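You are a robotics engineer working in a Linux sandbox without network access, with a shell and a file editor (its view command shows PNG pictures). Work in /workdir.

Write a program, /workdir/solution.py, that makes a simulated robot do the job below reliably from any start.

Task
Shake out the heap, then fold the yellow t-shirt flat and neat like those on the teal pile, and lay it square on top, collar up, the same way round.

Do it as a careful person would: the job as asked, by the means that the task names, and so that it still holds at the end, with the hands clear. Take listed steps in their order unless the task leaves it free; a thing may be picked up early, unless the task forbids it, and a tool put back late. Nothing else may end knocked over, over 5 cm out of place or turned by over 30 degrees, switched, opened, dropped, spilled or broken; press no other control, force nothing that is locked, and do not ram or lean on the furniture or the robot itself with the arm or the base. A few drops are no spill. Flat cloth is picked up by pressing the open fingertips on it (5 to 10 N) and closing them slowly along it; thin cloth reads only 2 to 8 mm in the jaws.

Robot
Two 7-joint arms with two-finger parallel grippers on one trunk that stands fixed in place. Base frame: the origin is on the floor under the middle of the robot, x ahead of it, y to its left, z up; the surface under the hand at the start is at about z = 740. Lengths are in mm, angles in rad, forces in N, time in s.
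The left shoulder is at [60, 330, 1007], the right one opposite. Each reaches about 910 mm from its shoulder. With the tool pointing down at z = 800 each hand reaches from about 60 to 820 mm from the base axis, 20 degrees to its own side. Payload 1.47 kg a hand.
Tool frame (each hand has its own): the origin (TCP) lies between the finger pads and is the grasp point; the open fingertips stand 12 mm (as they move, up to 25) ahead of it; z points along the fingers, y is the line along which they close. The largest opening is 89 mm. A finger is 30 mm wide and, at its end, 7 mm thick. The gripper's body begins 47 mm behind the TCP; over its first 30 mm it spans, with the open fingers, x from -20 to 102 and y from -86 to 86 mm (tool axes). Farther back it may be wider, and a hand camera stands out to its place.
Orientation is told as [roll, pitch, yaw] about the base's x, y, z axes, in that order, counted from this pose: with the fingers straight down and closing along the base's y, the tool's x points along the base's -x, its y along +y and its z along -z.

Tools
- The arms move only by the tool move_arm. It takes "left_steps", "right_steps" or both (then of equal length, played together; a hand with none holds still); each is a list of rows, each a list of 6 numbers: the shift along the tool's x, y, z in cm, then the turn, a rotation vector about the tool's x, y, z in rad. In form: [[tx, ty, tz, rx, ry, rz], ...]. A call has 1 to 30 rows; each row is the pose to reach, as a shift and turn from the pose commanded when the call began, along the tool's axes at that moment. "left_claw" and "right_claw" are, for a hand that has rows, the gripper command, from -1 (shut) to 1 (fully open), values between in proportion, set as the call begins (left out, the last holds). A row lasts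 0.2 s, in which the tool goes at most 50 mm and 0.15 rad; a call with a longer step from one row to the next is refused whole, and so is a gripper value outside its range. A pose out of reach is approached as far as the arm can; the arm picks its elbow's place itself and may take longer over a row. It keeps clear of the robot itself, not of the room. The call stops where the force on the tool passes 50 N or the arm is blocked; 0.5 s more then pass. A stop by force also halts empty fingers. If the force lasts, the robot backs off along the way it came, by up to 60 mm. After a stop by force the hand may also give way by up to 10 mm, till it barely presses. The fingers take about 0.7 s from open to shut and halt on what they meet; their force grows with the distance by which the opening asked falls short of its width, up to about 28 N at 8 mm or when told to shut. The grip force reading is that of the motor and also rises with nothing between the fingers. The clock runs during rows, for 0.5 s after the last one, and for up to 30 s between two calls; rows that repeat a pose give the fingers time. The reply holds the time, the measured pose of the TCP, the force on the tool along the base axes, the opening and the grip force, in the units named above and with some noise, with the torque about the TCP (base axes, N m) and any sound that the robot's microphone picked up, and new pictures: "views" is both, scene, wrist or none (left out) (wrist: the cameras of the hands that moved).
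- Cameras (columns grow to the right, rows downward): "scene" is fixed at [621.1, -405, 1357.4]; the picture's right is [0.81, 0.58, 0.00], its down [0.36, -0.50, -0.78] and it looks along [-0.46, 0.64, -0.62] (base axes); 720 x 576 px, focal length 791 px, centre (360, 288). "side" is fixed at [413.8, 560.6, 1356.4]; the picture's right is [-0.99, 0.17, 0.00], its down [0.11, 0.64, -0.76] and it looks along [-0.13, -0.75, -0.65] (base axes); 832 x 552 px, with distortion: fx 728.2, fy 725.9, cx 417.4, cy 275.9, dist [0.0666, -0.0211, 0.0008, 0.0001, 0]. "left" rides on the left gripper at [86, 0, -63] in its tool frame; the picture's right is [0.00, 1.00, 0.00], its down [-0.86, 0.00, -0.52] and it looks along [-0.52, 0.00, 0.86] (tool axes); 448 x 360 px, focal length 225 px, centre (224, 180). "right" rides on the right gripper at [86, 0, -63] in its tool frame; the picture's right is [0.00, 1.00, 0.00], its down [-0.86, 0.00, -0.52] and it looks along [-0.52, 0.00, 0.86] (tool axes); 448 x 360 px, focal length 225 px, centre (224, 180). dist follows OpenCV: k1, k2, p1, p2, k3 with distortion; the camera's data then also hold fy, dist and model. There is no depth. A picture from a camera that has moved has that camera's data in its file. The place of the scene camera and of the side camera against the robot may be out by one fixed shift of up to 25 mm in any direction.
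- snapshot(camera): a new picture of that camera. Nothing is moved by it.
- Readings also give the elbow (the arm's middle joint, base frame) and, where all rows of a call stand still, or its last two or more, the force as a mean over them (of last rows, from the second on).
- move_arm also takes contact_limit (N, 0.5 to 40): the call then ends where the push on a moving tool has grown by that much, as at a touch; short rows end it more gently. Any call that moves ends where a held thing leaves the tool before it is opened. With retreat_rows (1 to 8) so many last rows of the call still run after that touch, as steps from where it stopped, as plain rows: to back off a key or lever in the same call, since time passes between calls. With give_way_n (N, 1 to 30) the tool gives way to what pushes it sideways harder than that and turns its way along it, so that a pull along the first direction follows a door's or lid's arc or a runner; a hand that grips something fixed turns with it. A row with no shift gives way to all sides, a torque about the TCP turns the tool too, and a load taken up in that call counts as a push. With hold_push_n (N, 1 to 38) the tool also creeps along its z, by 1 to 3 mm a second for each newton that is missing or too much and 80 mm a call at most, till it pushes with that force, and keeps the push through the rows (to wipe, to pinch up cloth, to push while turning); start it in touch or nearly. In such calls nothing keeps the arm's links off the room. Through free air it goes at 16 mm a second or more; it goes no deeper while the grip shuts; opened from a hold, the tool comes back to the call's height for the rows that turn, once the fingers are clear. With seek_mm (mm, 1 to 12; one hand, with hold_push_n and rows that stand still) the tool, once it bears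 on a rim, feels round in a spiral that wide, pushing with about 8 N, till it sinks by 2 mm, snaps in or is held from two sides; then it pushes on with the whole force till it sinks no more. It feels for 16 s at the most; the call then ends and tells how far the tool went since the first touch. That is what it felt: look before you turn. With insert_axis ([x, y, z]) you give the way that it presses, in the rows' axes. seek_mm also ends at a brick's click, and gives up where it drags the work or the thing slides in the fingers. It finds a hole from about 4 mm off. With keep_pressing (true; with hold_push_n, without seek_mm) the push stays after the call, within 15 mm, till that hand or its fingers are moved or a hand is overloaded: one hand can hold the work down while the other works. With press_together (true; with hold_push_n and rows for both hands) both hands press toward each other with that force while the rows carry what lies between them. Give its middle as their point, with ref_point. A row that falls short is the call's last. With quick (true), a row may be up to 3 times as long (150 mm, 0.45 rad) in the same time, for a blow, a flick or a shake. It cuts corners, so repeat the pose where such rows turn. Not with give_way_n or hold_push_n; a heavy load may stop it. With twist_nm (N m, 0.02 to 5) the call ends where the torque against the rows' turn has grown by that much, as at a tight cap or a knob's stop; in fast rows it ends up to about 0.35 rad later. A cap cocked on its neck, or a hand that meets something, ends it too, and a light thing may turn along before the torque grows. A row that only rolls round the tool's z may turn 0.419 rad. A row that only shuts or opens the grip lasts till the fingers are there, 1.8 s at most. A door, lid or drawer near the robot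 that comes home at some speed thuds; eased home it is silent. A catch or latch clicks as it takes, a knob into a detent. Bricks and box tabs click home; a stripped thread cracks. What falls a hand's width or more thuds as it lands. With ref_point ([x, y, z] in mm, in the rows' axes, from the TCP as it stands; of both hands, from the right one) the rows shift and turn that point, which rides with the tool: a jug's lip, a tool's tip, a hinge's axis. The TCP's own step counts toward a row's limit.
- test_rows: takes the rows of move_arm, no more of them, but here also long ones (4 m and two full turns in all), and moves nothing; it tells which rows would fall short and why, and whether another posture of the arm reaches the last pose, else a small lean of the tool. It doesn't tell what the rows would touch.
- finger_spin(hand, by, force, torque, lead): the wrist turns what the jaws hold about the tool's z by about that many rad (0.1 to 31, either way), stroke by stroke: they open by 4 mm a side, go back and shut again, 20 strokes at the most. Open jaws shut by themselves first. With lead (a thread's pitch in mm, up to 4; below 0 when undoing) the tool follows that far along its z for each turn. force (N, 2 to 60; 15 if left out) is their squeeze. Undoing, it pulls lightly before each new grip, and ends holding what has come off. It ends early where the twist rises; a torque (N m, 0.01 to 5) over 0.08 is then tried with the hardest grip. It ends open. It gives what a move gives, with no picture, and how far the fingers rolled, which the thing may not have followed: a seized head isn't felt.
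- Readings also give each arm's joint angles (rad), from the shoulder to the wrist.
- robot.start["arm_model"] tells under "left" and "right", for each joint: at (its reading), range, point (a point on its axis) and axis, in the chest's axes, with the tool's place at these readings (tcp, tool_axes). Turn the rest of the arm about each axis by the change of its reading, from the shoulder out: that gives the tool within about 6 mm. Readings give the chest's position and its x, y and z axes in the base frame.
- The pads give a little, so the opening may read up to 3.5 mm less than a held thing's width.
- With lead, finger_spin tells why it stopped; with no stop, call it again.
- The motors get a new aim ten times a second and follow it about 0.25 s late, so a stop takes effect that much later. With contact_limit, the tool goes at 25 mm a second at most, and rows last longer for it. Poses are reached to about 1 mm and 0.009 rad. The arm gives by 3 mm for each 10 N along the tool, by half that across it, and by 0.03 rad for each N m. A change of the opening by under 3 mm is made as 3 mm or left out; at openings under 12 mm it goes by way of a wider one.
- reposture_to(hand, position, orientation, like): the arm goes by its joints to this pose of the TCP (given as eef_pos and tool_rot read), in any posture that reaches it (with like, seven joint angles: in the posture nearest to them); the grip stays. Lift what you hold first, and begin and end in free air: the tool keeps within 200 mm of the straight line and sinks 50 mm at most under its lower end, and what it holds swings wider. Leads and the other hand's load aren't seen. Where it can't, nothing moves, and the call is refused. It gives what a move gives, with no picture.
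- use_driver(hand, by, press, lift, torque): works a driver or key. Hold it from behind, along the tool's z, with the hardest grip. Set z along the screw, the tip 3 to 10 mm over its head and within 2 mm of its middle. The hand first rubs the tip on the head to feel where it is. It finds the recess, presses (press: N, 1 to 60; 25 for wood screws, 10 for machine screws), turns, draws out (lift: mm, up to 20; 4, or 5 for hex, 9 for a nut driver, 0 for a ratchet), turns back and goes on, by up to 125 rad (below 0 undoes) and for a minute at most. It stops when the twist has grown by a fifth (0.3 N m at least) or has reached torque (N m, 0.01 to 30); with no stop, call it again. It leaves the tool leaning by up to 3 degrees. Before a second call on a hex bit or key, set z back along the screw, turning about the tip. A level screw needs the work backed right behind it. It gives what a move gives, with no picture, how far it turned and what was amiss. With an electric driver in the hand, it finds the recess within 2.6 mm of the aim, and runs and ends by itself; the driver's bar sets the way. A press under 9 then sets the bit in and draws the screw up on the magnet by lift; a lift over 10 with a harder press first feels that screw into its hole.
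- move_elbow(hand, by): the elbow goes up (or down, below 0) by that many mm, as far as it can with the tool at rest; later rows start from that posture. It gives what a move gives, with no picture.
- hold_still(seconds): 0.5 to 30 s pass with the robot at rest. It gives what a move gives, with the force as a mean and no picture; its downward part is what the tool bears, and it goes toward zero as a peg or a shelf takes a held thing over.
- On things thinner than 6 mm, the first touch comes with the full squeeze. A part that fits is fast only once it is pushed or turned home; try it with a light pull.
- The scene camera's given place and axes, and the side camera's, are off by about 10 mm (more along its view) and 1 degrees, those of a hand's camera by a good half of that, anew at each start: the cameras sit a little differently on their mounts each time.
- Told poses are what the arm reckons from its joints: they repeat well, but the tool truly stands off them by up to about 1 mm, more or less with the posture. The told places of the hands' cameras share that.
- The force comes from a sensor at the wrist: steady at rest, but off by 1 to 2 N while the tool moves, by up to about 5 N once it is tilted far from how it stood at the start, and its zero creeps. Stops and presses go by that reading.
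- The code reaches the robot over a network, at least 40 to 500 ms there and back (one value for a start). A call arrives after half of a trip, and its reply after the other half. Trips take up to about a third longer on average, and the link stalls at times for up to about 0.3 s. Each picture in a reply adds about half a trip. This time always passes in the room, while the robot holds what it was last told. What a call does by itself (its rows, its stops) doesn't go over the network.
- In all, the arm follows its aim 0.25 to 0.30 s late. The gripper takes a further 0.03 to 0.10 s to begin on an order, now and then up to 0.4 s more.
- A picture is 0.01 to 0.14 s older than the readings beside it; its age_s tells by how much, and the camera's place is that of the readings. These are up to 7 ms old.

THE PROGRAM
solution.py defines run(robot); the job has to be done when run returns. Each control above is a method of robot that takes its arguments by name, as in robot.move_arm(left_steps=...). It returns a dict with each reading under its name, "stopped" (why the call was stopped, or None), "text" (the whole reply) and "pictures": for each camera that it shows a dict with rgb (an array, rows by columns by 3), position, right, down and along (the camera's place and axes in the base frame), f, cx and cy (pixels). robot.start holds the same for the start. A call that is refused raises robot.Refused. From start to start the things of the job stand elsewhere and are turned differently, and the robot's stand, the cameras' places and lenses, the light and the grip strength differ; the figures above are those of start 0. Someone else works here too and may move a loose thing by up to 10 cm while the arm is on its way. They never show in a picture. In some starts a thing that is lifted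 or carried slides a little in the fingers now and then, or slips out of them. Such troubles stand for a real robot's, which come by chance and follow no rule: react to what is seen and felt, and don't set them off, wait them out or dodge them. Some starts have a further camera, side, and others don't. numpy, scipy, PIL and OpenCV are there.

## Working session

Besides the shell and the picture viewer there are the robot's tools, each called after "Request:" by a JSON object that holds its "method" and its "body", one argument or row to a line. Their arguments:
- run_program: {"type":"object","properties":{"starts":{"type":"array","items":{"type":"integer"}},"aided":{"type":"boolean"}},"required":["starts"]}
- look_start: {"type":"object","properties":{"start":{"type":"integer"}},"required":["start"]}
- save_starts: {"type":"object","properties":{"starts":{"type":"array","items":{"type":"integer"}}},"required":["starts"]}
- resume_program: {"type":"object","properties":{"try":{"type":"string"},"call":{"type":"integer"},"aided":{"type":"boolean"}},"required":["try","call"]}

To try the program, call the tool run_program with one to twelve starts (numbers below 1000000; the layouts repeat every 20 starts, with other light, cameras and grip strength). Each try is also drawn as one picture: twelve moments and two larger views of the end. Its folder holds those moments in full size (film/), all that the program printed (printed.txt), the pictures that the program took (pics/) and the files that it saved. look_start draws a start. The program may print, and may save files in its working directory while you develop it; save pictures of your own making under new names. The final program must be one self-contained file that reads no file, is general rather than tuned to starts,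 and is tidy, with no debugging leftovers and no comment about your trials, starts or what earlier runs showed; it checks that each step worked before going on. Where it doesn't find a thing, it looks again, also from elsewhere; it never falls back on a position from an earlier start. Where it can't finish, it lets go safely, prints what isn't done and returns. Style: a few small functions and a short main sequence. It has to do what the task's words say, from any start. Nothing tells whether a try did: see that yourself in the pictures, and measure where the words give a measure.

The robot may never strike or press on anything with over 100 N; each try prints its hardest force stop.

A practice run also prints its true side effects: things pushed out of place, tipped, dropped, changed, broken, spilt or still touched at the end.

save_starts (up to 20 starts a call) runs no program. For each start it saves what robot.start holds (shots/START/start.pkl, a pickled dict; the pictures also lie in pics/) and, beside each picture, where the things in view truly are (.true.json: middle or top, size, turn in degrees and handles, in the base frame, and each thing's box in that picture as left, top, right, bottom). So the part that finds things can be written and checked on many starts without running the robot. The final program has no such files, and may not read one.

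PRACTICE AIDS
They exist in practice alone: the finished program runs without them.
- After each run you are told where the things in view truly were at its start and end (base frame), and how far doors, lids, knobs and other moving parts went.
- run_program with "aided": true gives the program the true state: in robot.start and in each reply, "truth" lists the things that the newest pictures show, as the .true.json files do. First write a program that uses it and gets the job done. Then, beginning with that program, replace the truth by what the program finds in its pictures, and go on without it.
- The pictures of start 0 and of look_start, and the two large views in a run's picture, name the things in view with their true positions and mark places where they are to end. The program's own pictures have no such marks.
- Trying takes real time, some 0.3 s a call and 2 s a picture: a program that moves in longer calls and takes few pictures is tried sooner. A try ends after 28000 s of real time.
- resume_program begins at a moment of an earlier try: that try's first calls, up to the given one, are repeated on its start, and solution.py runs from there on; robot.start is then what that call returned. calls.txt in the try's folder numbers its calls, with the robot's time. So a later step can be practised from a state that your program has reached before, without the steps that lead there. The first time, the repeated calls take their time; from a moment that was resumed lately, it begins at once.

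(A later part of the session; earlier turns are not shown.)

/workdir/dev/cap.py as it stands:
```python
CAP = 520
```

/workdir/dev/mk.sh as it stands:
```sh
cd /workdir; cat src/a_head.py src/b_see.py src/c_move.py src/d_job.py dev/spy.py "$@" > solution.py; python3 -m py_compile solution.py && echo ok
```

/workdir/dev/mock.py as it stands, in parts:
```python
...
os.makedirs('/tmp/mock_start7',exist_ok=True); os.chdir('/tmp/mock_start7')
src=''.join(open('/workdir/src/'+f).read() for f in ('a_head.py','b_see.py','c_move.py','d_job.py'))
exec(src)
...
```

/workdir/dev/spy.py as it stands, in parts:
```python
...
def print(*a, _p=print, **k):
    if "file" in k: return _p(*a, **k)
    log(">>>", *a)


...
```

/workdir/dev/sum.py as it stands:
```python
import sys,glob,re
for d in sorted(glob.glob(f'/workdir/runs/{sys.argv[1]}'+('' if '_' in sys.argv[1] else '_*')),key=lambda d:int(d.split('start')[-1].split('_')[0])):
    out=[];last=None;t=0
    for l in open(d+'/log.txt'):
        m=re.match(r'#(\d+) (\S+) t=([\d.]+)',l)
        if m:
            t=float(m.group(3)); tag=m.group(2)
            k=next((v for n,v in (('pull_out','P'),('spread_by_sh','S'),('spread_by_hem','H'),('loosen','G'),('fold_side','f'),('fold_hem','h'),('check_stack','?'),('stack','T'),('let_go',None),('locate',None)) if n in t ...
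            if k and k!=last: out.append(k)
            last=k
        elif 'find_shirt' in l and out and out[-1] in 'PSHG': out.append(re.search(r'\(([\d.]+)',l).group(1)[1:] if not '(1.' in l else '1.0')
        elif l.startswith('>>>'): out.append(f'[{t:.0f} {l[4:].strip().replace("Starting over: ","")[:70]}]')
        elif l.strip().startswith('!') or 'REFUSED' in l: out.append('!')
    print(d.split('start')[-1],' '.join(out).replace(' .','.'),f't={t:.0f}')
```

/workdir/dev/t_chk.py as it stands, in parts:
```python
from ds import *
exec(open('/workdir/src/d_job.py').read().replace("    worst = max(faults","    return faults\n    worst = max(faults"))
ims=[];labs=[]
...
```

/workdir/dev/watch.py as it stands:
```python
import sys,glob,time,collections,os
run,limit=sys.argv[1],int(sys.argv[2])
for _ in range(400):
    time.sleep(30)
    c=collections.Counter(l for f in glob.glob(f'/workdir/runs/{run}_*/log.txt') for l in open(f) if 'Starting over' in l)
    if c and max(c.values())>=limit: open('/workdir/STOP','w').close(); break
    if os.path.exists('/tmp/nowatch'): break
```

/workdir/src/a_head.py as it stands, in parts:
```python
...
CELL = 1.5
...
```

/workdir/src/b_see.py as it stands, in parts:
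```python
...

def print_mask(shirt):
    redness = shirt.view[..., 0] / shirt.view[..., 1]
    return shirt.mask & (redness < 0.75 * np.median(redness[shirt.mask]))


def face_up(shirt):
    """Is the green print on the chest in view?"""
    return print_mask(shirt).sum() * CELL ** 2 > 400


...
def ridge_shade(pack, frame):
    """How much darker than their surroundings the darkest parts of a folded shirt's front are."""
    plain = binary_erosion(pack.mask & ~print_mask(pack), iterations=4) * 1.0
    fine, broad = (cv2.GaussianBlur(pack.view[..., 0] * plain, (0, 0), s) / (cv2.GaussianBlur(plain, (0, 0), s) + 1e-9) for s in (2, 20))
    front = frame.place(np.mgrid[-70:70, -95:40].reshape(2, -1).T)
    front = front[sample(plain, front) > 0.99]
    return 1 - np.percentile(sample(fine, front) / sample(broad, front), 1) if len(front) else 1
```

```bash
cd /workdir; python3 - <<'EOF'
def sub(f,a,b):
    s=open(f).read(); assert s.count(a)==1,(f,a,s.count(a)); open(f,'w').write(s.replace(a,b))
A,B,C,D=['src/'+n for n in ('a_head.py','b_see.py','c_move.py','d_job.py')]
sub(B,'''def print_mask(shirt):
    redness = shirt.view[..., 0] / shirt.view[..., 1]
    return shirt.mask & (redness < 0.75 * np.median(redness[shirt.mask]))
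''','''def redness(shirt):
    """1 on the plain cloth, less on its green print."""
    ratio = shirt.view[..., 0] / shirt.view[..., 1]
    return ratio / np.median(ratio[shirt.mask])
''')
sub(B,'''    """Is the green print on the chest in view?"""
    return print_mask(shirt).sum() * CELL ** 2 > 400''','''    return np.sum(redness(shirt)[shirt.mask] < 0.75) * CELL ** 2 > 400''')
sub(B,"pack.mask & ~print_mask(pack), iterations=4","pack.mask & (redness(pack) > 0.9), iterations=4")
EOF
cd dev; python3 t_chk.py 014,015,016 | cut -c1-150; cd ..
sed -i 's/Starting over: /Setback: /' dev/sum.py; sed -i 's/Starting over/Setback/' dev/watch.py
python3 dev/mock.py heap 014_start17/k017_open 014_start0/k057_open 014_start9/k044_open 014_start2/k082_open 016_start43/k045_open 016_start43/k072_open 014_start8/k044_open 014_start13/k111_open 014_start13/k120_side 014_start13/k129_side 014_start13/k140_half 014_start17/k103_pile 014_start17/k105_pile 014_start17/k118_end | tail -75
```

```text
17 118 lo [-107. -129.] hi [116. 107.] box [204. 218.] | edge 0.95* teal 0.00 size 1.44* out 0.90* ang 0.11 col 1.40* smooth 0.22 | true [[-100, -118]
28 140 lo [ -99. -143.] hi [102. 107.] box [188. 237.] | edge 1.19* teal 0.00 size 0.88* out 0.49 ang 0.35 col 0.05 smooth 0.47 | true [[83, -129], [-
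29 130 lo [-102. -132.] hi [102. 115.] box [183. 232.] | edge 0.76 teal 0.03 size 0.77 out 0.96* ang 0.84 col 0.05 smooth 1.22* | true [[71, -130], [-
30 185 lo [ -92. -130.] hi [ 99. 115.] box [178. 227.] | edge 0.69 teal 0.00 size 0.73 out 0.75 ang 0.57 col 0.40 smooth 0.34 | true [[-68, -129], [-9
31 102 lo [-100. -131.] hi [ 89. 129.] box [170. 244.] | edge 0.73 teal 0.13 size 1.26* out 0.57 ang 0.82 col 1.25* smooth 0.33 | true [[-73, -128], [
32 209 lo [ -94. -133.] hi [102. 113.] box [182. 230.] | edge 0.79 teal 0.00 size 0.72 out 0.26 ang 0.60 col 0.10 smooth 0.56 | true [[84, -123], [-90
38 131 lo [ -85. -148.] hi [104.  92.] box [178. 222.] | edge 1.42* teal 0.29 size 0.55 out 0.32 ang 0.36 col 0.40 smooth 1.40* | true [[-75, -142], [
41 182 lo [ -95. -113.] hi [114. 115.] box [195. 218.] | edge 0.87* teal 0.00 size 0.92* out 0.60 ang 0.02 col 0.30 smooth 0.32 | true [[-85, -103], [
42 181 lo [-109. -111.] hi [113. 120.] box [203. 217.] | edge 0.85 teal 0.00 size 1.43* out 0.72 ang 0.54 col 0.30 smooth 0.31 | true [[-82, -110], [-
44 167 lo [-120. -114.] hi [101. 112.] box [204. 214.] | edge 1.13* teal 0.00 size 1.40* out 0.88* ang 0.48 col 0.30 smooth 0.34 | true [[84, -112], [
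46 259 lo [-114. -107.] hi [102. 117.] box [206. 213.] | edge 0.89* teal 0.00 size 1.19* out 0.52 ang 0.39 col 0.15 smooth 0.33 | true [[84, -105], [-
48 165 lo [-112. -116.] hi [108. 118.] box [205. 223.] | edge 0.80 teal 0.00 size 1.32* out 0.68 ang 0.14 col 0.25 smooth 0.77 | true [[91, -106], [-7
49 152 lo [-111. -125.] hi [109. 101.] box [201. 210.] | edge 0.78 teal 0.06 size 1.35* out 0.76 ang 0.00 col 0.80 smooth 0.74 | true [[92, -110], [-7
51 181 lo [-111. -105.] hi [133. 123.] box [226. 208.] | edge 1.66* teal 0.06 size 2.22* out 1.21* ang 0.67 col 2.25* smooth 0.29 | true [[79, -77], [
53 167 lo [-119. -110.] hi [105. 115.] box [201. 211.] | edge 1.09* teal 0.00 size 1.51* out 1.27* ang 0.54 col 0.20 smooth 0.26 | true [[85, -103], [
128 locate_shirt/look/go [450 338 321  90   0 -31] [ 450 -288  321  -90    0   31]
132 spread_by_hem/spread/pinch/go [ 323 -241    9  182    0    0] [ 597 -231    9 -178    0    0]
133 spread_by_hem/spread/pinch/close_on_cloth [ 323 -241    3  182    0    0] [ 597 -231    3 -178    0    0]
134 spread_by_hem/spread/pinch/close_on_cloth [ 323 -241    3  182    0    0] [ 597 -231    3 -178    0    0]
137 spread_by_hem/spread/go [325  25 455 180   0   0] [ 575   25  455 -180   18   12]
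140 spread_by_hem/spread/go [252  25 455 180   0   0] [ 648   25  455 -180   27   17]
142 spread_by_hem/spread [255  25 455 180   0   0] [ 645   25  455 -180   26   16]
143 spread_by_hem/spread/go [ 255 -190  440  180    4   -9] [ 645 -190  440 -180   16    4]
146 spread_by_hem/spread/go [255 260   5 180 -11   4] [ 645  260    5 -180   25   26]
147 spread_by_hem/spread/release [255 260   5 180 -11   4] [ 645  260    5 -180   25   26]
149 spread_by_hem/spread/release/go [255 300  75 180 -11   4] [ 645  300   75 -180   31   32]
153 locate_shirt/look/go [450 338 321  90   0 -31] [ 450 -288  321  -90    0   31]
157 spread_by_shoulders/spread/pinch/go [345 135   9 178   0   0] [ 588  129    9 -182    2    1]
158 spread_by_shoulders/spread/pinch/close_on_cloth [345 135   3 178   0   0] [ 588  129    3 -182    2    1]
159 spread_by_shoulders/spread/pinch/close_on_cloth [345 135   3 178   0   0] [ 588  129    3 -182    2    1]
163 spread_by_shoulders/spread/go [450 134 420  90   0   0] [ 450  -84  420 -270    0    0]
165 spread_by_shoulders/spread/go [450 206 420  90   0   0] [ 450 -156  420 -270    0    0]
167 spread_by_shoulders/spread [450 203 420  90   0   0] [ 450 -153  420 -270    0    0]
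169 spread_by_shoulders/spread/go [705 203 405  90  20  -4] [ 705 -153  405 -270   21    6]
172 spread_by_shoulders/spread/go [290 203   5  90   0   0] [ 290 -153    5 -270    0    0]
173 spread_by_shoulders/spread/release [290 203   5  90   0   0] [ 290 -153    5 -270    0    0]
175 spread_by_shoulders/spread/release/go [250 203  75  90  -3   2] [ 250 -153   75 -270    0    0]
180 locate_shirt/look/go [450 338 321  90   0 -31] [ 450 -288  321  -90    0   31]
185 spread_by_shoulders/spread/pinch/go [ 586 -134    9  183    2   -1] [ 345 -147    9 -177    0    0]
186 spread_by_shoulders/spread/pinch/close_on_cloth [ 586 -134    3  183    2   -1] [ 345 -147    3 -177    0    0]
187 spread_by_shoulders/spread/pinch/close_on_cloth [ 586 -134    3  183    2   -1] [ 345 -147    3 -177    0    0]
190 spread_by_shoulders/spread/go [450 133 420 270   0   0] [450 -83 420 -90   0   0]
193 spread_by_shoulders/spread/go [450 206 420 270   0   0] [ 450 -156  420  -90    0    0]
195 spread_by_shoulders/spread [450 203 420 270   0   0] [ 450 -153  420  -90    0    0]
196 spread_by_shoulders/spread/go [705 203 405 270  20  -4] [ 705 -153  405  -90   21    6]
200 spread_by_shoulders/spread/go [290 203   5 270   0   0] [ 290 -153    5  -90    0    0]
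201 spread_by_shoulders/spread/release [290 203   5 270   0   0] [ 290 -153    5  -90    0    0]
202 spread_by_shoulders/spread/release/go [250 203  75 270  -3   2] [ 250 -153   75  -90    0    0]
208 locate_shirt/look/go [450 338 321  90   0 -31] [ 450 -288  321  -90    0   31]
212 fold_side/fold_over/pinch/go [ 374 -162    9  178    0    0] [ 645 -125    9 -182    0    0]
214 fold_side/fold_over/pinch/close_on_cloth [ 374 -162    3  178    0    0] [ 645 -125    3 -182    0    0]
215 fold_side/fold_over/pinch/close_on_cloth [ 374 -162    3  178    0    0] [ 645 -125    3 -182    0    0]
218 fold_side/fold_over/go [368  44  20 178   0   0] [ 648  -14   14 -182    0    0]
218 fold_side/fold_over/release [368  44  20 178   0   0] [ 648  -14   14 -182    0    0]
220 fold_side/fold_over/release/go [368  84  90 178   0   0] [ 648   26   84 -182    2    1]
224 fold_side/look/go [458 252 281  90   0 -31] [ 458 -204  281  -90    0   31]
228 fold_side/fold_over/pinch/go [649 151   9 178   0   0] [ 365  230    9 -182    0    0]
229 fold_side/fold_over/pinch/close_on_cloth [649 151   3 178   0   0] [ 365  230    3 -182    0    0]
230 fold_side/fold_over/pinch/close_on_cloth [649 151   3 178   0   0] [ 365  230    3 -182    0    0]
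233 fold_side/fold_over/go [647  62  14 178   0   0] [ 346    8   30 -182    0    0]
234 fold_side/fold_over/release [647  62  14 178   0   0] [ 346    8   30 -182    0    0]
236 fold_side/fold_over/release/go [645  22  84 178   0   0] [ 344  -32  100 -182    0    0]
240 fold_side/look/go [458 252 281  90   0 -31] [ 458 -204  281  -90    0   31]
246 fold_hem_up/fold_over/pinch/go [654  94  14 268   0  -8] [ 660  -55   14 -272    0    8]
247 fold_hem_up/fold_over/pinch/close_on_cloth [654  94   8 268   0  -8] [ 660  -55    8 -272    0    8]
248 fold_hem_up/fold_over/pinch/close_on_cloth [654  94   8 268   0  -8] [ 660  -55    8 -272    0    8]
252 fold_hem_up/fold_over/go [288  96  28 268   0  -8] [ 273  -52   28 -272    0    8]
253 fold_hem_up/fold_over/release [288  96  28 268   0  -8] [ 273  -52   28 -272    0    8]
255 fold_hem_up/fold_over/release/go [248  96  98 268   0  -8] [ 233  -52   98 -272    0    8]
261 fold_hem_up/look/go [348 205 281  90   0 -31] [ 348 -151  281  -90    0   31]
263 look_at_pile/look/go [420 603 281  90   0 -31] [ 360 -430  280  -90    0    0]
264 look_at_pile/look/go [424 636 281  90   0 -31] [ 360 -430  280  -90    0    0]
270 pinch/go [456  90  21 268   0   0] [449 -67  21 -92   2  45]
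271 pinch/close_on_cloth [456  90  15 268   0   0] [449 -67  15 -92   2  45]
272 pinch/close_on_cloth [456  90  15 268   0   0] [449 -67  15 -92   2  45]
275 go [346  95 283 268   0   0] [339 -62 283 -92   2  45]
280 go [492 612 280 255  17  11] [ 450  461  280 -105   23   55]
281  [434 628 155 255  17  11] [ 392  477  155 -105   23   55]
283 go [359 648  55 255   0   0] [ 318  497   55 -105   14   49]
284 release [359 648  55 255   0   0] [ 318  497   55 -105   14   49]
286 release/go [321 659 125 255   0   0] [ 280  508  125 -105   14   49]
291 look_at_pile/look/go [425 637 281  90   0 -31] [ 360 -430  280  -90    0    0]
Setback: the folded shirt differs in size
293  [425 637 281  90   0 -31] [ 360 -430  280  -90    0    0]
295 go [360 430 280  90   0   0] [ 360 -430  280  -90    0    0]
296  [360 430 280  90   0   0] [ 360 -430  280  -90    0    0]
297 go [360 430 280  90   0   0] [ 360 -430  280  -90    0    0]
298 locate_shirt/look/go [450 338 321  90   0 -31] [ 450 -288  321  -90    0   31]
end of pictures pop from empty list
2.7589659690856934
```

```bash
cd /workdir; echo "CAP = 450" > dev/cap.py; sh dev/mk.sh dev/cap.py; rm -f STOP /tmp/nowatch; nohup setsid python3 dev/watch.py 017 10 >/dev/null 2>&1 &
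```

```text
ok
```

Request:
{"method": "run_program", "body": {
  "starts": [60,63,65,66,67,69,70,71,74,76,77,78],
  "aided": true
}}

```text
start 60: the program ran to its end; ended at 467 s after 180 calls; force stops 0; side effects: none; picture: runs/017_start60/film.png
truly, at the start (base frame, mm): yellow t-shirt middle [417.0, 41.0, 772.0], its own corners (two of the hem, then the upper outer ends) [[496.0, 46.0, 741.0], [424.0, 37.0, 741.0], [368.0, 139.0, 741.0], [472.0, -36.0, 741.0]], the middle of its top edge [333.0, 63.0, 745.0], 20% lying open; folded teal t-shirt middle [425.0, 508.0, 771.0], turned -100.0 degrees
truly, at the end (base frame, mm): yellow t-shirt middle [432.0, 28.0, 748.0], its own corners (two of the hem, then the upper outer ends) [[656.0, 68.0, 757.0], [643.0, 1.0, 763.0], [318.0, 66.0, 759.0], [340.0, -13.0, 760.0]], the middle of its top edge [243.0, 22.0, 742.0], 50% lying open; folded teal t-shirt middle [425.0, 508.0, 771.0], turned -100.0 degrees; folded teal t-shirt middle [435.0, 505.0, 750.0], turned -103.0 degrees

start 63: the program ran to its end; ended at 341 s after 137 calls; force stops 0; side effects: none; picture: runs/017_start63/film.png
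truly, at the start (base frame, mm): yellow t-shirt middle [423.0, 59.0, 772.0], its own corners (two of the hem, then the upper outer ends) [[344.0, 55.0, 741.0], [416.0, 64.0, 741.0], [472.0, -39.0, 741.0], [368.0, 136.0, 741.0]], the middle of its top edge [507.0, 37.0, 745.0], 20% lying open
truly, at the end (base frame, mm): yellow t-shirt middle [378.0, 550.0, 797.0], its own corners (two of the hem, then the upper outer ends) [[479.0, 596.0, 792.0], [460.0, 501.0, 794.0], [415.0, 546.0, 802.0], [395.0, 579.0, 799.0]], the middle of its top edge [483.0, 541.0, 783.0], 26% lying open; folded teal t-shirt middle [396.0, 549.0, 771.0], turned -89.0 degrees; folded teal t-shirt middle [406.0, 553.0, 750.0], turned -92.0 degrees

start 65: the program ran to its end; ended at 455 s after 178 calls; force stops 0; side effects: none; picture: runs/017_start65/film.png
truly, at the start (base frame, mm): yellow t-shirt middle [423.0, 59.0, 772.0], its own corners (two of the hem, then the upper outer ends) [[344.0, 55.0, 741.0], [416.0, 64.0, 741.0], [472.0, -39.0, 741.0], [368.0, 136.0, 741.0]], the middle of its top edge [507.0, 37.0, 745.0], 20% lying open; folded teal t-shirt middle [380.0, 536.0, 771.0], turned -98.0 degrees; folded teal t-shirt middle [390.0, 532.0, 750.0], turned -101.0 degrees
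truly, at the end (base frame, mm): yellow t-shirt middle [335.0, 16.0, 752.0], its own corners (two of the hem, then the upper outer ends) [[259.0, 246.0, 742.0], [421.0, 69.0, 757.0], [268.0, -186.0, 754.0], [477.0, 105.0, 748.0]], the middle of its top edge [337.0, -40.0, 742.0], 36% lying open; folded teal t-shirt middle [380.0, 536.0, 771.0], turned -98.0 degrees; folded teal t-shirt middle [390.0, 532.0, 750.0], turned -101.0 degrees

start 66: the program ran to its end; ended at 349 s after 149 calls; force stops 0; side effects: none; picture: runs/017_start66/film.png
truly, at the start (base frame, mm): yellow t-shirt middle [423.0, 59.0, 772.0], its own corners (two of the hem, then the upper outer ends) [[344.0, 55.0, 741.0], [416.0, 64.0, 741.0], [472.0, -39.0, 741.0], [368.0, 136.0, 741.0]], the middle of its top edge [507.0, 37.0, 745.0], 20% lying open
truly, at the end (base frame, mm): yellow t-shirt middle [426.0, 485.0, 794.0], its own corners (two of the hem, then the upper outer ends) [[499.0, 582.0, 790.0], [525.0, 469.0, 790.0], [453.0, 517.0, 799.0], [483.0, 464.0, 799.0]], the middle of its top edge [534.0, 506.0, 783.0], 28% lying open

start 67: the program ran to its end; ended at 452 s after 184 calls; force stops 0; side effects: tee is still touched; picture: runs/017_start67/film.png
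truly, at the start (base frame, mm): yellow t-shirt middle [423.0, 59.0, 772.0], its own corners (two of the hem, then the upper outer ends) [[344.0, 55.0, 741.0], [416.0, 64.0, 741.0], [472.0, -39.0, 741.0], [368.0, 136.0, 741.0]], the middle of its top edge [507.0, 37.0, 745.0], 20% lying open
truly, at the end (base frame, mm): yellow t-shirt middle [439.0, 182.0, 756.0], its own corners (two of the hem, then the upper outer ends) [[388.0, 2.0, 742.0], [457.0, -12.0, 748.0], [452.0, 303.0, 746.0], [461.0, 199.0, 741.0]], the middle of its top edge [467.0, 224.0, 757.0], 28% lying open; folded teal t-shirt middle [401.0, 538.0, 771.0], turned -81.0 degrees; folded teal t-shirt middle [412.0, 549.0, 750.0], turned -84.0 degrees; tea towel middle [806.0, -232.0, 763.0], its own corners [[816.0, -93.0, 741.0], [737.0, -239.0, 741.0], [878.0, -339.0, 741.0], [884.0, -200.0, 752.0]], 23% lying open

start 69: the program ran to its end; ended at 306 s after 132 calls; force stops 0; side effects: none; picture: runs/017_start69/film.png
truly, at the start (base frame, mm): yellow t-shirt middle [417.0, 41.0, 772.0], its own corners (two of the hem, then the upper outer ends) [[496.0, 46.0, 741.0], [424.0, 37.0, 741.0], [368.0, 139.0, 741.0], [472.0, -36.0, 741.0]], the middle of its top edge [333.0, 63.0, 745.0], 20% lying open; folded teal t-shirt middle [430.0, 517.0, 771.0], turned -65.0 degrees; tea towel middle [806.0, -232.0, 763.0], its own corners [[816.0, -93.0, 741.0], [737.0, -239.0, 741.0], [878.0, -339.0, 741.0], [884.0, -200.0, 752.0]], 23% lying open
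truly, at the end (base frame, mm): yellow t-shirt middle [423.0, 514.0, 795.0], its own corners (two of the hem, then the upper outer ends) [[464.0, 614.0, 788.0], [519.0, 494.0, 797.0], [460.0, 531.0, 798.0], [445.0, 529.0, 789.0]], the middle of its top edge [528.0, 554.0, 783.0], 29% lying open; folded teal t-shirt middle [430.0, 517.0, 771.0], turned -65.0 degrees; folded teal t-shirt middle [438.0, 523.0, 750.0], turned -68.0 degrees

start 70: the program ran to its end; ended at 461 s after 173 calls; force stops 2, the hardest at 58 N; side effects: none; picture: runs/017_start70/film.png
truly, at the start (base frame, mm): yellow t-shirt middle [417.0, 41.0, 772.0], its own corners (two of the hem, then the upper outer ends) [[496.0, 46.0, 741.0], [424.0, 37.0, 741.0], [368.0, 139.0, 741.0], [472.0, -36.0, 741.0]], the middle of its top edge [333.0, 63.0, 745.0], 20% lying open; folded teal t-shirt middle [427.0, 480.0, 771.0], turned -108.0 degrees; folded teal t-shirt middle [436.0, 482.0, 750.0], turned -111.0 degrees
truly, at the end (base frame, mm): yellow t-shirt middle [433.0, 26.0, 745.0], its own corners (two of the hem, then the upper outer ends) [[659.0, 176.0, 742.0], [652.0, -110.0, 742.0], [349.0, -201.0, 748.0], [338.0, 191.0, 741.0]], the middle of its top edge [249.0, 23.0, 742.0], 90% lying open; folded teal t-shirt middle [427.0, 480.0, 771.0], turned -108.0 degrees; folded teal t-shirt middle [436.0, 482.0, 750.0], turned -111.0 degrees

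start 71: the program ran to its end; ended at 479 s after 196 calls; force stops 0; side effects: none; picture: runs/017_start71/film.png
truly, at the start (base frame, mm): yellow t-shirt middle [417.0, 41.0, 772.0], its own corners (two of the hem, then the upper outer ends) [[496.0, 46.0, 741.0], [424.0, 37.0, 741.0], [368.0, 139.0, 741.0], [472.0, -36.0, 741.0]], the middle of its top edge [333.0, 63.0, 745.0], 20% lying open; folded teal t-shirt middle [438.0, 480.0, 771.0], turned -87.0 degrees; folded teal t-shirt middle [449.0, 486.0, 750.0], turned -90.0 degrees
truly, at the end (base frame, mm): yellow t-shirt middle [374.0, 28.0, 747.0], its own corners (two of the hem, then the upper outer ends) [[391.0, -35.0, 756.0], [301.0, -203.0, 745.0], [558.0, -101.0, 741.0], [268.0, 282.0, 751.0]], the middle of its top edge [493.0, 153.0, 743.0], 65% lying open; folded teal t-shirt middle [437.0, 480.0, 771.0], turned -87.0 degrees; folded teal t-shirt middle [449.0, 486.0, 750.0], turned -90.0 degrees

start 74: the program ran to its end; ended at 259 s after 109 calls; force stops 0; side effects: none; picture: runs/017_start74/film.png
truly, at the start (base frame, mm): yellow t-shirt middle [417.0, 41.0, 772.0], its own corners (two of the hem, then the upper outer ends) [[496.0, 46.0, 741.0], [424.0, 37.0, 741.0], [368.0, 139.0, 741.0], [472.0, -36.0, 741.0]], the middle of its top edge [333.0, 63.0, 745.0], 20% lying open; folded teal t-shirt middle [407.0, 542.0, 771.0], turned -100.0 degrees; folded teal t-shirt middle [416.0, 540.0, 750.0], turned -103.0 degrees
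truly, at the end (base frame, mm): yellow t-shirt middle [404.0, 547.0, 795.0], its own corners (two of the hem, then the upper outer ends) [[512.0, 582.0, 787.0], [476.0, 470.0, 788.0], [447.0, 560.0, 794.0], [446.0, 500.0, 801.0]], the middle of its top edge [511.0, 511.0, 783.0], 27% lying open; folded teal t-shirt middle [406.0, 542.0, 771.0], turned -100.0 degrees; folded teal t-shirt middle [416.0, 540.0, 750.0], turned -103.0 degrees

start 76: the program ran to its end; ended at 263 s after 108 calls; force stops 0; side effects: none; picture: runs/017_start76/film.png
truly, at the start (base frame, mm): yellow t-shirt middle [423.0, 59.0, 772.0], its own corners (two of the hem, then the upper outer ends) [[344.0, 55.0, 741.0], [416.0, 64.0, 741.0], [472.0, -39.0, 741.0], [368.0, 136.0, 741.0]], the middle of its top edge [507.0, 37.0, 745.0], 20% lying open
truly, at the end (base frame, mm): yellow t-shirt middle [412.0, 540.0, 794.0], its own corners (two of the hem, then the upper outer ends) [[506.0, 585.0, 790.0], [505.0, 483.0, 788.0], [455.0, 589.0, 794.0], [451.0, 509.0, 788.0]], the middle of its top edge [525.0, 540.0, 783.0], 27% lying open; folded teal t-shirt middle [420.0, 537.0, 771.0], turned -87.0 degrees; folded teal t-shirt middle [432.0, 543.0, 750.0], turned -90.0 degrees

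start 77: the program ran to its end; ended at 269 s after 107 calls; force stops 0; side effects: none; picture: runs/017_start77/film.png
truly, at the start (base frame, mm): yellow t-shirt middle [423.0, 59.0, 772.0], its own corners (two of the hem, then the upper outer ends) [[344.0, 55.0, 741.0], [416.0, 64.0, 741.0], [472.0, -39.0, 741.0], [368.0, 136.0, 741.0]], the middle of its top edge [507.0, 37.0, 745.0], 20% lying open; tea towel middle [806.0, -232.0, 763.0], its own corners [[816.0, -93.0, 741.0], [737.0, -239.0, 741.0], [878.0, -339.0, 741.0], [884.0, -200.0, 752.0]], 23% lying open
truly, at the end (base frame, mm): yellow t-shirt middle [417.0, 556.0, 793.0], its own corners (two of the hem, then the upper outer ends) [[526.0, 628.0, 778.0], [483.0, 472.0, 787.0], [469.0, 585.0, 793.0], [471.0, 498.0, 791.0]], the middle of its top edge [528.0, 510.0, 783.0], 29% lying open; folded teal t-shirt middle [421.0, 543.0, 771.0], turned -106.0 degrees; folded teal t-shirt middle [431.0, 544.0, 750.0], turned -109.0 degrees

start 78: the program ran to its end; ended at 457 s after 178 calls; force stops 1, the hardest at 54 N; side effects: none; picture: runs/017_start78/film.png
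truly, at the start (base frame, mm): yellow t-shirt middle [423.0, 59.0, 772.0], its own corners (two of the hem, then the upper outer ends) [[344.0, 55.0, 741.0], [416.0, 64.0, 741.0], [472.0, -39.0, 741.0], [368.0, 136.0, 741.0]], the middle of its top edge [507.0, 37.0, 745.0], 20% lying open; folded teal t-shirt middle [431.0, 557.0, 771.0], turned -97.0 degrees; folded teal t-shirt middle [441.0, 553.0, 750.0], turned -100.0 degrees
truly, at the end (base frame, mm): yellow t-shirt middle [450.0, 62.0, 752.0], its own corners (two of the hem, then the upper outer ends) [[445.0, 293.0, 742.0], [456.0, 212.0, 745.0], [473.0, -105.0, 780.0], [486.0, -5.0, 741.0]], the middle of its top edge [391.0, -104.0, 742.0], 66% lying open; folded teal t-shirt middle [431.0, 557.0, 771.0], turned -97.0 degrees; folded teal t-shirt middle [441.0, 553.0, 750.0], turned -100.0 degrees
```

```bash
cd /workdir; touch /tmp/nowatch; python3 dev/sum.py 017; cd dev; python3 t_chk.py 017; cd ..; grep -B3 -A3 '      !' runs/017_start7[08]/log.txt | cut -c1-260
```

```text
60 P.31 G.49 G.83 H.99 S 1.0 f [236 the sides are not folded evenly] G.5 H.91 S.96 S.99 f [454 the sides are not folded evenly] t=466
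63 P.35 G.51 G.73 S.98 H.99 S 1.0 f h T ? [340 The shirt lies folded on the pile.] t=340
65 P.39 G.46 G.97 S 1.0 f [199 the sides are not folded evenly] G [236 the cloth is not in the fingers] G.4 G.56 G.44 G.45 G.38 t=454
66 P.42 G.48 G.89 S ! S.9 H.96 S 1.0 f h T ? [349 The shirt lies folded on the pile.] t=349
67 P.38 G.52 G.7 S.96 S.99 S 1.0 H 1.0 S 1.0 f h T ? [411 the folded shirt sticks out] P.3 G t=452
69 P.3 G.52 G.97 S 1.0 f ! [154 a move ended early: out of reach] ! S 1.0 f h T ? [305 The shirt lies folded on the pile.] t=305
70 P.34 G.51 H.57 S.89 S 1.0 S 1.0 G.58 H.51 S ! ! [333 a move ended early: out of reach] ! ! ! ! P.34 G.67 S.96 t=459
71 P.33 G.51 H.58 S 1.0 S 1.0 f h T ? [295 the folded shirt sticks out] P.28 G.45 G.46 G.46 G.69 t=479
74 P.31 G.52 H.56 S 1.0 f h T ? [259 The shirt lies folded on the pile.] t=259
76 P.38 G.75 S ! S 1.0 f h T ? [263 The shirt lies folded on the pile.] t=263
77 P.41 G.74 H 1.0 S 1.0 f h T ? [269 The shirt lies folded on the pile.] t=269
78 P.38 G.41 G.85 S.91 G.69 H.75 S ! [239 a move ended early: stopped in row 9 (left hand): the force on the too] G.56 G.51 G.43 G.57 H.72 t=456
63 137 lo [ -92. -129.] hi [ 94. 100.] box [173. 212.] | edge 0.63 teal 0.04 size 0.10 out 0.77 ang 0.66 col 0.40 smooth 0.25 | true [[-68, -123], [-98, 79], [85, 87], [81, -111]] neck [-12.  86.] top 40
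66 149 lo [ -95. -116.] hi [101. 116.] box [180. 217.] | edge 0.36 teal 0.00 size 0.44 out 0.71 ang 0.35 col 0.65 smooth 0.30 | true [[88, -101], [-81, -113], [-93, 92], [93, 96]] neck [-13. 101.] top 35
67 163 lo [ -96. -116.] hi [107. 121.] box [182. 226.] | edge 0.58 teal 0.00 size 0.68 out 1.05* ang 0.28 col 0.00 smooth 0.33 | true [[79, -115], [-79, -112], [-90, 102], [87, 105]] neck [ -3. 111.] top 33
69 132 lo [-104. -116.] hi [100. 114.] box [184. 221.] | edge 0.50 teal 0.00 size 0.77 out 0.84 ang 0.31 col 0.00 smooth 0.38 | true [[84, -114], [-78, -113], [-106, 94], [72, 103]] neck [ -9. 103.] top 34
71 120 lo [ -98. -114.] hi [106. 121.] box [182. 225.] | edge 0.57 teal 0.00 size 0.74 out 0.90* ang 0.39 col 0.30 smooth 0.30 | true [[83, -113], [-77, -107], [-97, 93], [91, 101]] neck [ -7. 111.] top 34
74 109 lo [ -95. -116.] hi [ 97. 116.] box [175. 218.] | edge 0.19 teal 0.00 size 0.29 out 0.81 ang 0.52 col 0.35 smooth 0.26 | true [[-74, -113], [-94, 100], [94, 99], [81, -102]] neck [-15. 106.] top 34
76 108 lo [ -99. -116.] hi [ 99. 111.] box [180. 217.] | edge 0.29 teal 0.00 size 0.52 out 0.66 ang 0.32 col 0.15 smooth 0.19 | true [[85, -107], [-75, -113], [-95, 93], [92, 96]] neck [ -6. 103.] top 32
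77 107 lo [ -89. -116.] hi [108. 122.] box [185. 224.] | edge 0.65 teal 0.00 size 0.50 out 0.52 ang 0.30 col 0.65 smooth 0.61 | true [[-75, -109], [-88, 100], [96, 92], [86, -112]] neck [ -8. 111.] top 35
runs/017_start70/log.txt-    find_hem [[648.0, -248.0], [683.0, 56.0]]
runs/017_start70/log.txt-#118 spread_by_shoulders/spread/pinch t=326.6 wall=2417 l:[ 359 -102  767] w29.6 F[ 9 42  0] r:[ 289 -210  768] w29.6 F[ -9 -40   8]
runs/017_start70/log.txt-#119 spread_by_shoulders/spread/pinch t=327.9 wall=2425 l:[ 358 -105  768] w29.6 F[0 0 1] r:[ 291 -209  768] w30.0 F[1 0 5] 
runs/017_start70/log.txt:      !stopped in row 3 (right hand): the force on the tool passed its limit at 58 N (the readings are from after the stop) (hand on the other arm); the commanded pose is now the measured one
runs/017_start70/log.txt-#120 spread_by_shoulders/spread/pinch t=330.2 wall=2441 l:[ 360 -102  766] w1.9 F[0 1 7] r:[ 290 -210  767] w3.3 F[-1 -1  7]
runs/017_start70/log.txt-#121 shake_out/spread_by_shoulders/spread t=333.4 wall=2468 l:[ 448   57 1145] w1.9 F[-11  43  -8] r:[ 444  -64 1146] w3.3 F[ 11 -42   7] 
runs/017_start70/log.txt:      !right hand out of reach, approached as far as the arm can: row 11 (row 11: the arm would meet the other arm; short by 15.0 mm and 0.035 rad)
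runs/017_start70/log.txt->>> Setback: a move ended early: out of reach
runs/017_start70/log.txt-#122 let_go t=335.3 wall=2477 l:[ 448   57 1145] w1.9 F[-11  43  -7] r:[ 444  -64 1146] w60.3 F[ 11 -42   8]
runs/017_start70/log.txt-#123 let_go t=336.6 wall=2483 l:[ 452   59 1163] w1.9 F[-15  41  15] r:[ 444  -59 1170] w60.3 F[ 15 -41 -15] 
runs/017_start70/log.txt:      !right hand out of reach, approached as far as the arm can: row 2 (row 2: the arm would meet the other arm; short by 41.0 mm and 0.0 rad)
runs/017_start70/log.txt-#124 let_go/draw_out t=337.8 wall=2487 l:[ 452   60 1163] w1.9 F[-15  41  15] r:[ 444  -59 1169] w60.3 F[ 15 -41 -15] 
runs/017_start70/log.txt:      !left hand out of reach, approached as far as the arm can: row 1 (row 1: the arm would meet the other arm; short by 2.0 mm and 0.07 rad)
runs/017_start70/log.txt-#125 let_go t=339.9 wall=2501 l:[ 452   59 1163] w59.9 F[-15  42  15] r:[ 444  -59 1170] w60.3 F[ 15 -41 -14]
runs/017_start70/log.txt-#126 let_go t=341.1 wall=2505 l:[ 452   59 1163] w59.9 F[-15  42  15] r:[ 444  -59 1170] w60.3 F[ 15 -41 -14] 
runs/017_start70/log.txt:      !left hand out of reach, approached as far as the arm can: row 1 (row 1: the arm would meet the other arm; short by 40.0 mm and 0.0 rad)
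runs/017_start70/log.txt-#127 shake_out/locate_shirt/look t=342.7 wall=2506 l:[ 432  104 1138] w88.8 F[ 1  3 -1] r:[ 424  -74 1164] w88.8 F[-2  1  0] 
runs/017_start70/log.txt:      !stopped in row 4 (right hand): the force on the tool passed its limit at 58 N (the readings are from after the stop) (hand on the other arm); the commanded pose is now the measured one
runs/017_start70/log.txt-#128 shake_out/locate_shirt/look t=346.0 wall=2509 l:[ 453  633 1089] w88.8 F[0 0 0] r:[ 451  -28 1078] w88.8 F[0 0 1]
runs/017_start70/log.txt-#129 locate_shirt/look/elbow_up t=347.5 wall=2511 l:[ 453  632 1089] w88.8 F[0 0 0] r:[ 450  -27 1078] w88.8 F[0 0 0]
runs/017_start70/log.txt-#130 locate_shirt/look/elbow_up t=348.7 wall=2512 l:[ 453  632 1089] w88.8 F[0 0 0] r:[ 450  -27 1078] w88.8 F[0 0 1]
--
runs/017_start78/log.txt-#90 spread_by_shoulders/spread/pinch t=229.7 wall=1826 l:[393 -53 769] w29.9 F[ 3 16  6] r:[534 -75 768] w29.9 F[ -3 -15   8]
runs/017_start78/log.txt-#91 spread_by_shoulders/spread/pinch t=235.8 wall=1902 l:[394 -53 769] w3.1 F[ 2 18  7] r:[535 -75 768] w2.3 F[ -1 -15   6]
runs/017_start78/log.txt-#92 shake_out/spread_by_shoulders/spread t=239.4 wall=1951 l:[425   4 982] w2.9 F[-1  2  0] r:[522 -67 987] w1.6 F[-1  1  2] 
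runs/017_start78/log.txt:      !stopped in row 9 (left hand): the force on the tool passed its limit at 54 N (the readings are from after the stop) (hand on the other arm); the commanded pose is now the measured one
runs/017_start78/log.txt->>> Setback: a move ended early: stopped in row 9 (left hand): the force on the tool passed its limit at 54 N (the readings are from after the stop) (hand on the other arm); the commanded pose is now the measured one
runs/017_start78/log.txt-#93 let_go t=241.1 wall=1962 l:[423   3 981] w2.9 F[1 1 0] r:[523 -69 985] w60.1 F[0 0 0]
runs/017_start78/log.txt-#94 let_go t=245.6 wall=1988 l:[423   3 981] w2.9 F[0 0 0] r:[ 360 -430 1046] w60.1 F[1 0 0]
```

View /workdir/view/a.jpg

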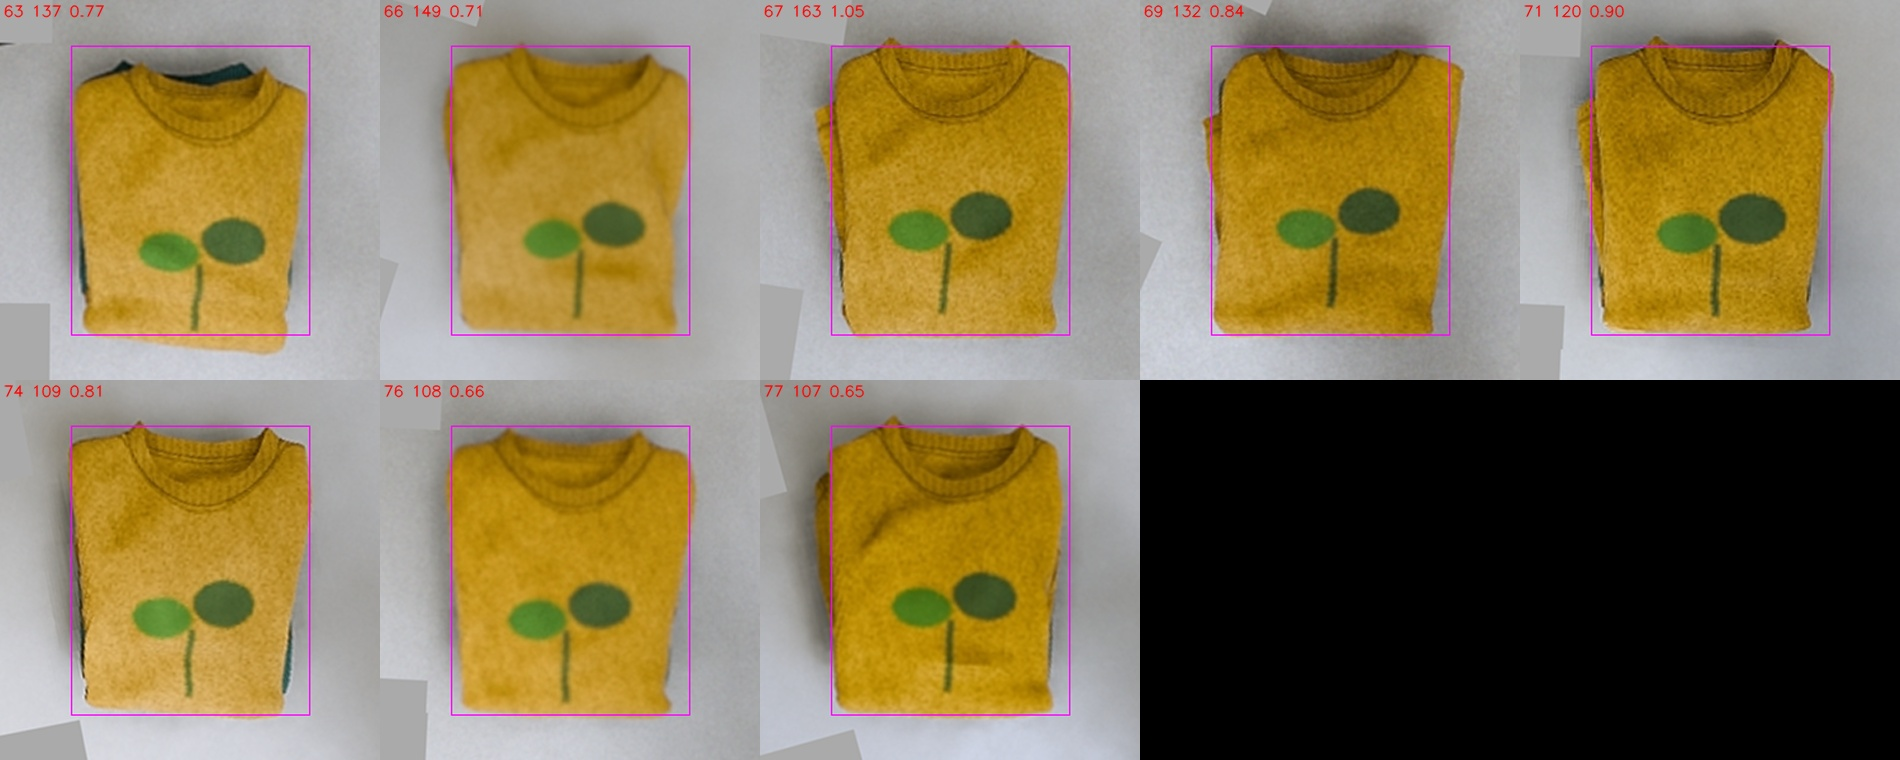

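```bash
cd /workdir; grep -B4 -A4 '      !' runs/017_start69/log.txt | cut -c1-260; grep -B3 "not folded evenly" runs/017_start6[05]/log.txt | cut -c1-250; cd dev; python3 t_fold.py 017; python3 kv.py 017 side 6 316
```

```text
#61 fold_side/fold_over/pinch t=149.4 wall=1200 l:[ 346 -198  776] w29.7 F[ 0 -1  0] r:[ 628 -119  774] w30.4 F[-1  0  0]
#62 fold_side/fold_over/pinch t=151.4 wall=1215 l:[ 345 -199  767] w29.9 F[0 1 7] r:[ 630 -118  767] w30.4 F[-2  1  7]
#63 fold_side/fold_over/pinch t=153.0 wall=1231 l:[ 346 -199  767] w2.4 F[0 0 6] r:[ 631 -118  768] w3.3 F[-2  1  8]
#64 fold/fold_side/fold_over t=154.4 wall=1243 l:[ 343 -130  841] w2.4 F[0 0 0] r:[628 -94 793] w3.3 F[ 0  0 -1] 
      !left hand out of reach, approached as far as the arm can: row 4 (row 4: the arm would meet the other arm; short by 4.0 mm and 0.0 rad)
>>> Setback: a move ended early: out of reach
#65 let_go t=156.3 wall=1258 l:[ 343 -130  841] w59.6 F[0 0 0] r:[628 -94 793] w3.3 F[ 0  0 -1]
#66 let_go t=157.1 wall=1265 l:[ 343 -130  841] w59.6 F[0 0 0] r:[628 -94 793] w3.3 F[-1  0 -1] 
      !left hand out of reach, approached as far as the arm can: row 1 (row 1: the arm would meet the other arm; short by 40.0 mm and 0.0 rad)
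#67 let_go t=159.0 wall=1275 l:[ 343 -130  841] w59.6 F[0 0 0] r:[628 -94 793] w59.6 F[0 0 0]
#68 let_go t=162.6 wall=1279 l:[ 343 -130  841] w59.6 F[0 0 0] r:[ 359 -430 1045] w59.6 F[0 0 0]
#69 shake_out/locate_shirt/look t=166.3 wall=1284 l:[ 450  350 1084] w88.9 F[1 0 0] r:[ 450 -301 1083] w88.9 F[-1  0  0]
#70 locate_shirt/look/elbow_up t=167.9 wall=1286 l:[ 449  350 1084] w88.9 F[1 0 0] r:[ 450 -300 1083] w88.4 F[0 0 0]
runs/017_start60/log.txt-#93 keep side own [[665, 49, 765], [655, 4, 760], [359, 71, 746], [327, -16, 755]] neck [242.0, 28.0, 742.0] open 0.48 top 774.0
runs/017_start60/log.txt-    find_shirt (0.49, [456.0, 23.0])
runs/017_start60/log.txt-    fit_box (([458.0, 23.0], np.float64(177.6)), [160.0, 427.0], 4.4)
runs/017_start60/log.txt:>>> Setback: the sides are not folded evenly
--
runs/017_start60/log.txt-#173 keep side own [[656, 68, 757], [643, 1, 763], [318, 66, 759], [340, -13, 760]] neck [243.0, 22.0, 742.0] open 0.5 top 774.0
runs/017_start60/log.txt-    find_shirt (0.51, [454.0, 28.0])
runs/017_start60/log.txt-    fit_box (([454.0, 28.0], np.float64(-177.6)), [170.0, 415.0], 2.6)
runs/017_start60/log.txt:>>> Setback: the sides are not folded evenly
--
runs/017_start65/log.txt-#80 keep side own [[655, 33, 752], [654, 1, 757], [334, -26, 755], [329, -32, 762]] neck [258.0, 18.0, 743.0] open 0.49 top 773.0
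runs/017_start65/log.txt-    find_shirt (0.52, [456.0, 17.0])
runs/017_start65/log.txt-    fit_box (([458.0, 17.0], np.float64(-179.6)), [174.0, 416.0], 3.6)
runs/017_start65/log.txt:>>> Setback: the sides are not folded evenly
60 83 grip [206. 286.] end [-34. 298.] d 112 edge sh 82 81 mid 84 mirror 86 geo 108 | hem mirror 88 edge 77 neck [  5. 419.]
60 93 grip [229. 311.] end [-33. 327.] d 107 edge sh 91 92 mid 85 mirror 98 geo 106 | hem mirror 87 edge 78 neck [  6. 417.]
60 164 grip [230. 312.] end [-33. 326.] d 107 edge sh 90 93 mid 94 mirror 99 geo 106 | hem mirror 89 edge 91 neck [  4. 402.]
60 173 grip [221. 292.] end [-31. 306.] d 116 edge sh 86 89 mid 84 mirror 95 geo 111 | hem mirror 87 edge 83 neck [  5. 405.]
63 99 grip [205. 342.] end [-10. 357.] d 68 edge sh 83 85 mid 89 mirror 97 geo 100 | hem mirror 89 edge 90 neck [  5. 419.]
63 108 grip [171. 269.] end [-11. 285.] d 116 edge sh 96 91 mid 88 mirror 80 geo 121 | hem mirror 87 edge 94 neck [  1. 416.]
65 70 grip [178. 330.] end [ 23. 346.] d 60 edge sh 95 95 mid 95 mirror 101 geo 113 | hem mirror 85 edge 89 neck [  5. 400.]
65 80 grip [234. 316.] end [-37. 327.] d 108 edge sh 90 91 mid 89 mirror 99 geo 104 | hem mirror 90 edge 88 neck [  3. 400.]
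66 111 grip [211. 308.] end [-19. 325.] d 97 edge sh 89 88 mid 90 mirror 96 geo 108 | hem mirror 88 edge 88 neck [  1. 415.]
66 121 grip [227. 306.] end [-39. 320.] d 109 edge sh 93 93 mid 93 mirror 94 geo 104 | hem mirror 88 edge 84 neck [  4. 412.]
67 126 grip [236. 319.] end [-33. 337.] d 107 edge sh 99 97 mid 94 mirror 101 geo 106 | hem mirror 90 edge 95 neck [  9. 422.]
67 135 grip [191. 325.] end [ -8. 337.] d 71 edge sh 82 80 mid 81 mirror 92 geo 103 | hem mirror 86 edge 79 neck [ -1. 419.]
69 95 grip [201. 333.] end [  1. 346.] d 72 edge sh 96 95 mid 97 mirror 101 geo 108 | hem mirror 90 edge 95 neck [  6. 406.]
69 104 grip [188. 329.] end [  7. 343.] d 66 edge sh 90 87 mid 89 mirror 98 geo 108 | hem mirror 87 edge 90 neck [  1. 404.]
71 82 grip [191. 263.] end [-34. 278.] d 127 edge sh 77 73 mid 82 mirror 78 geo 114 | hem mirror 90 edge 82 neck [  8. 417.]
71 92 grip [221. 305.] end [-36. 321.] d 106 edge sh 87 86 mid 82 mirror 93 geo 104 | hem mirror 87 edge 81 neck [ -3. 415.]
74 70 grip [193. 299.] end [-20. 313.] d 94 edge sh 79 78 mid 76 mirror 87 geo 107 | hem mirror 88 edge 80 neck [  3. 419.]
74 80 grip [233. 314.] end [-34. 330.] d 108 edge sh 95 94 mid 94 mirror 99 geo 106 | hem mirror 88 edge 85 neck [  7. 417.]
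76 70 grip [231. 323.] end [-37. 338.] d 101 edge sh 91 91 mid 90 mirror 97 geo 101 | hem mirror 86 edge 89 neck [  6. 416.]
76 79 grip [206. 281.] end [-31. 294.] d 116 edge sh 91 89 mid 88 mirror 88 geo 111 | hem mirror 89 edge 84 neck [  2. 413.]
77 68 grip [235. 319.] end [-39. 334.] d 106 edge sh 96 96 mid 96 mirror 98 geo 103 | hem mirror 90 edge 90 neck [  8. 415.]
77 78 grip [236. 327.] end [-40. 342.] d 103 edge sh 97 98 mid 91 mirror 98 geo 101 | hem mirror 87 edge 85 neck [  5. 415.]
```

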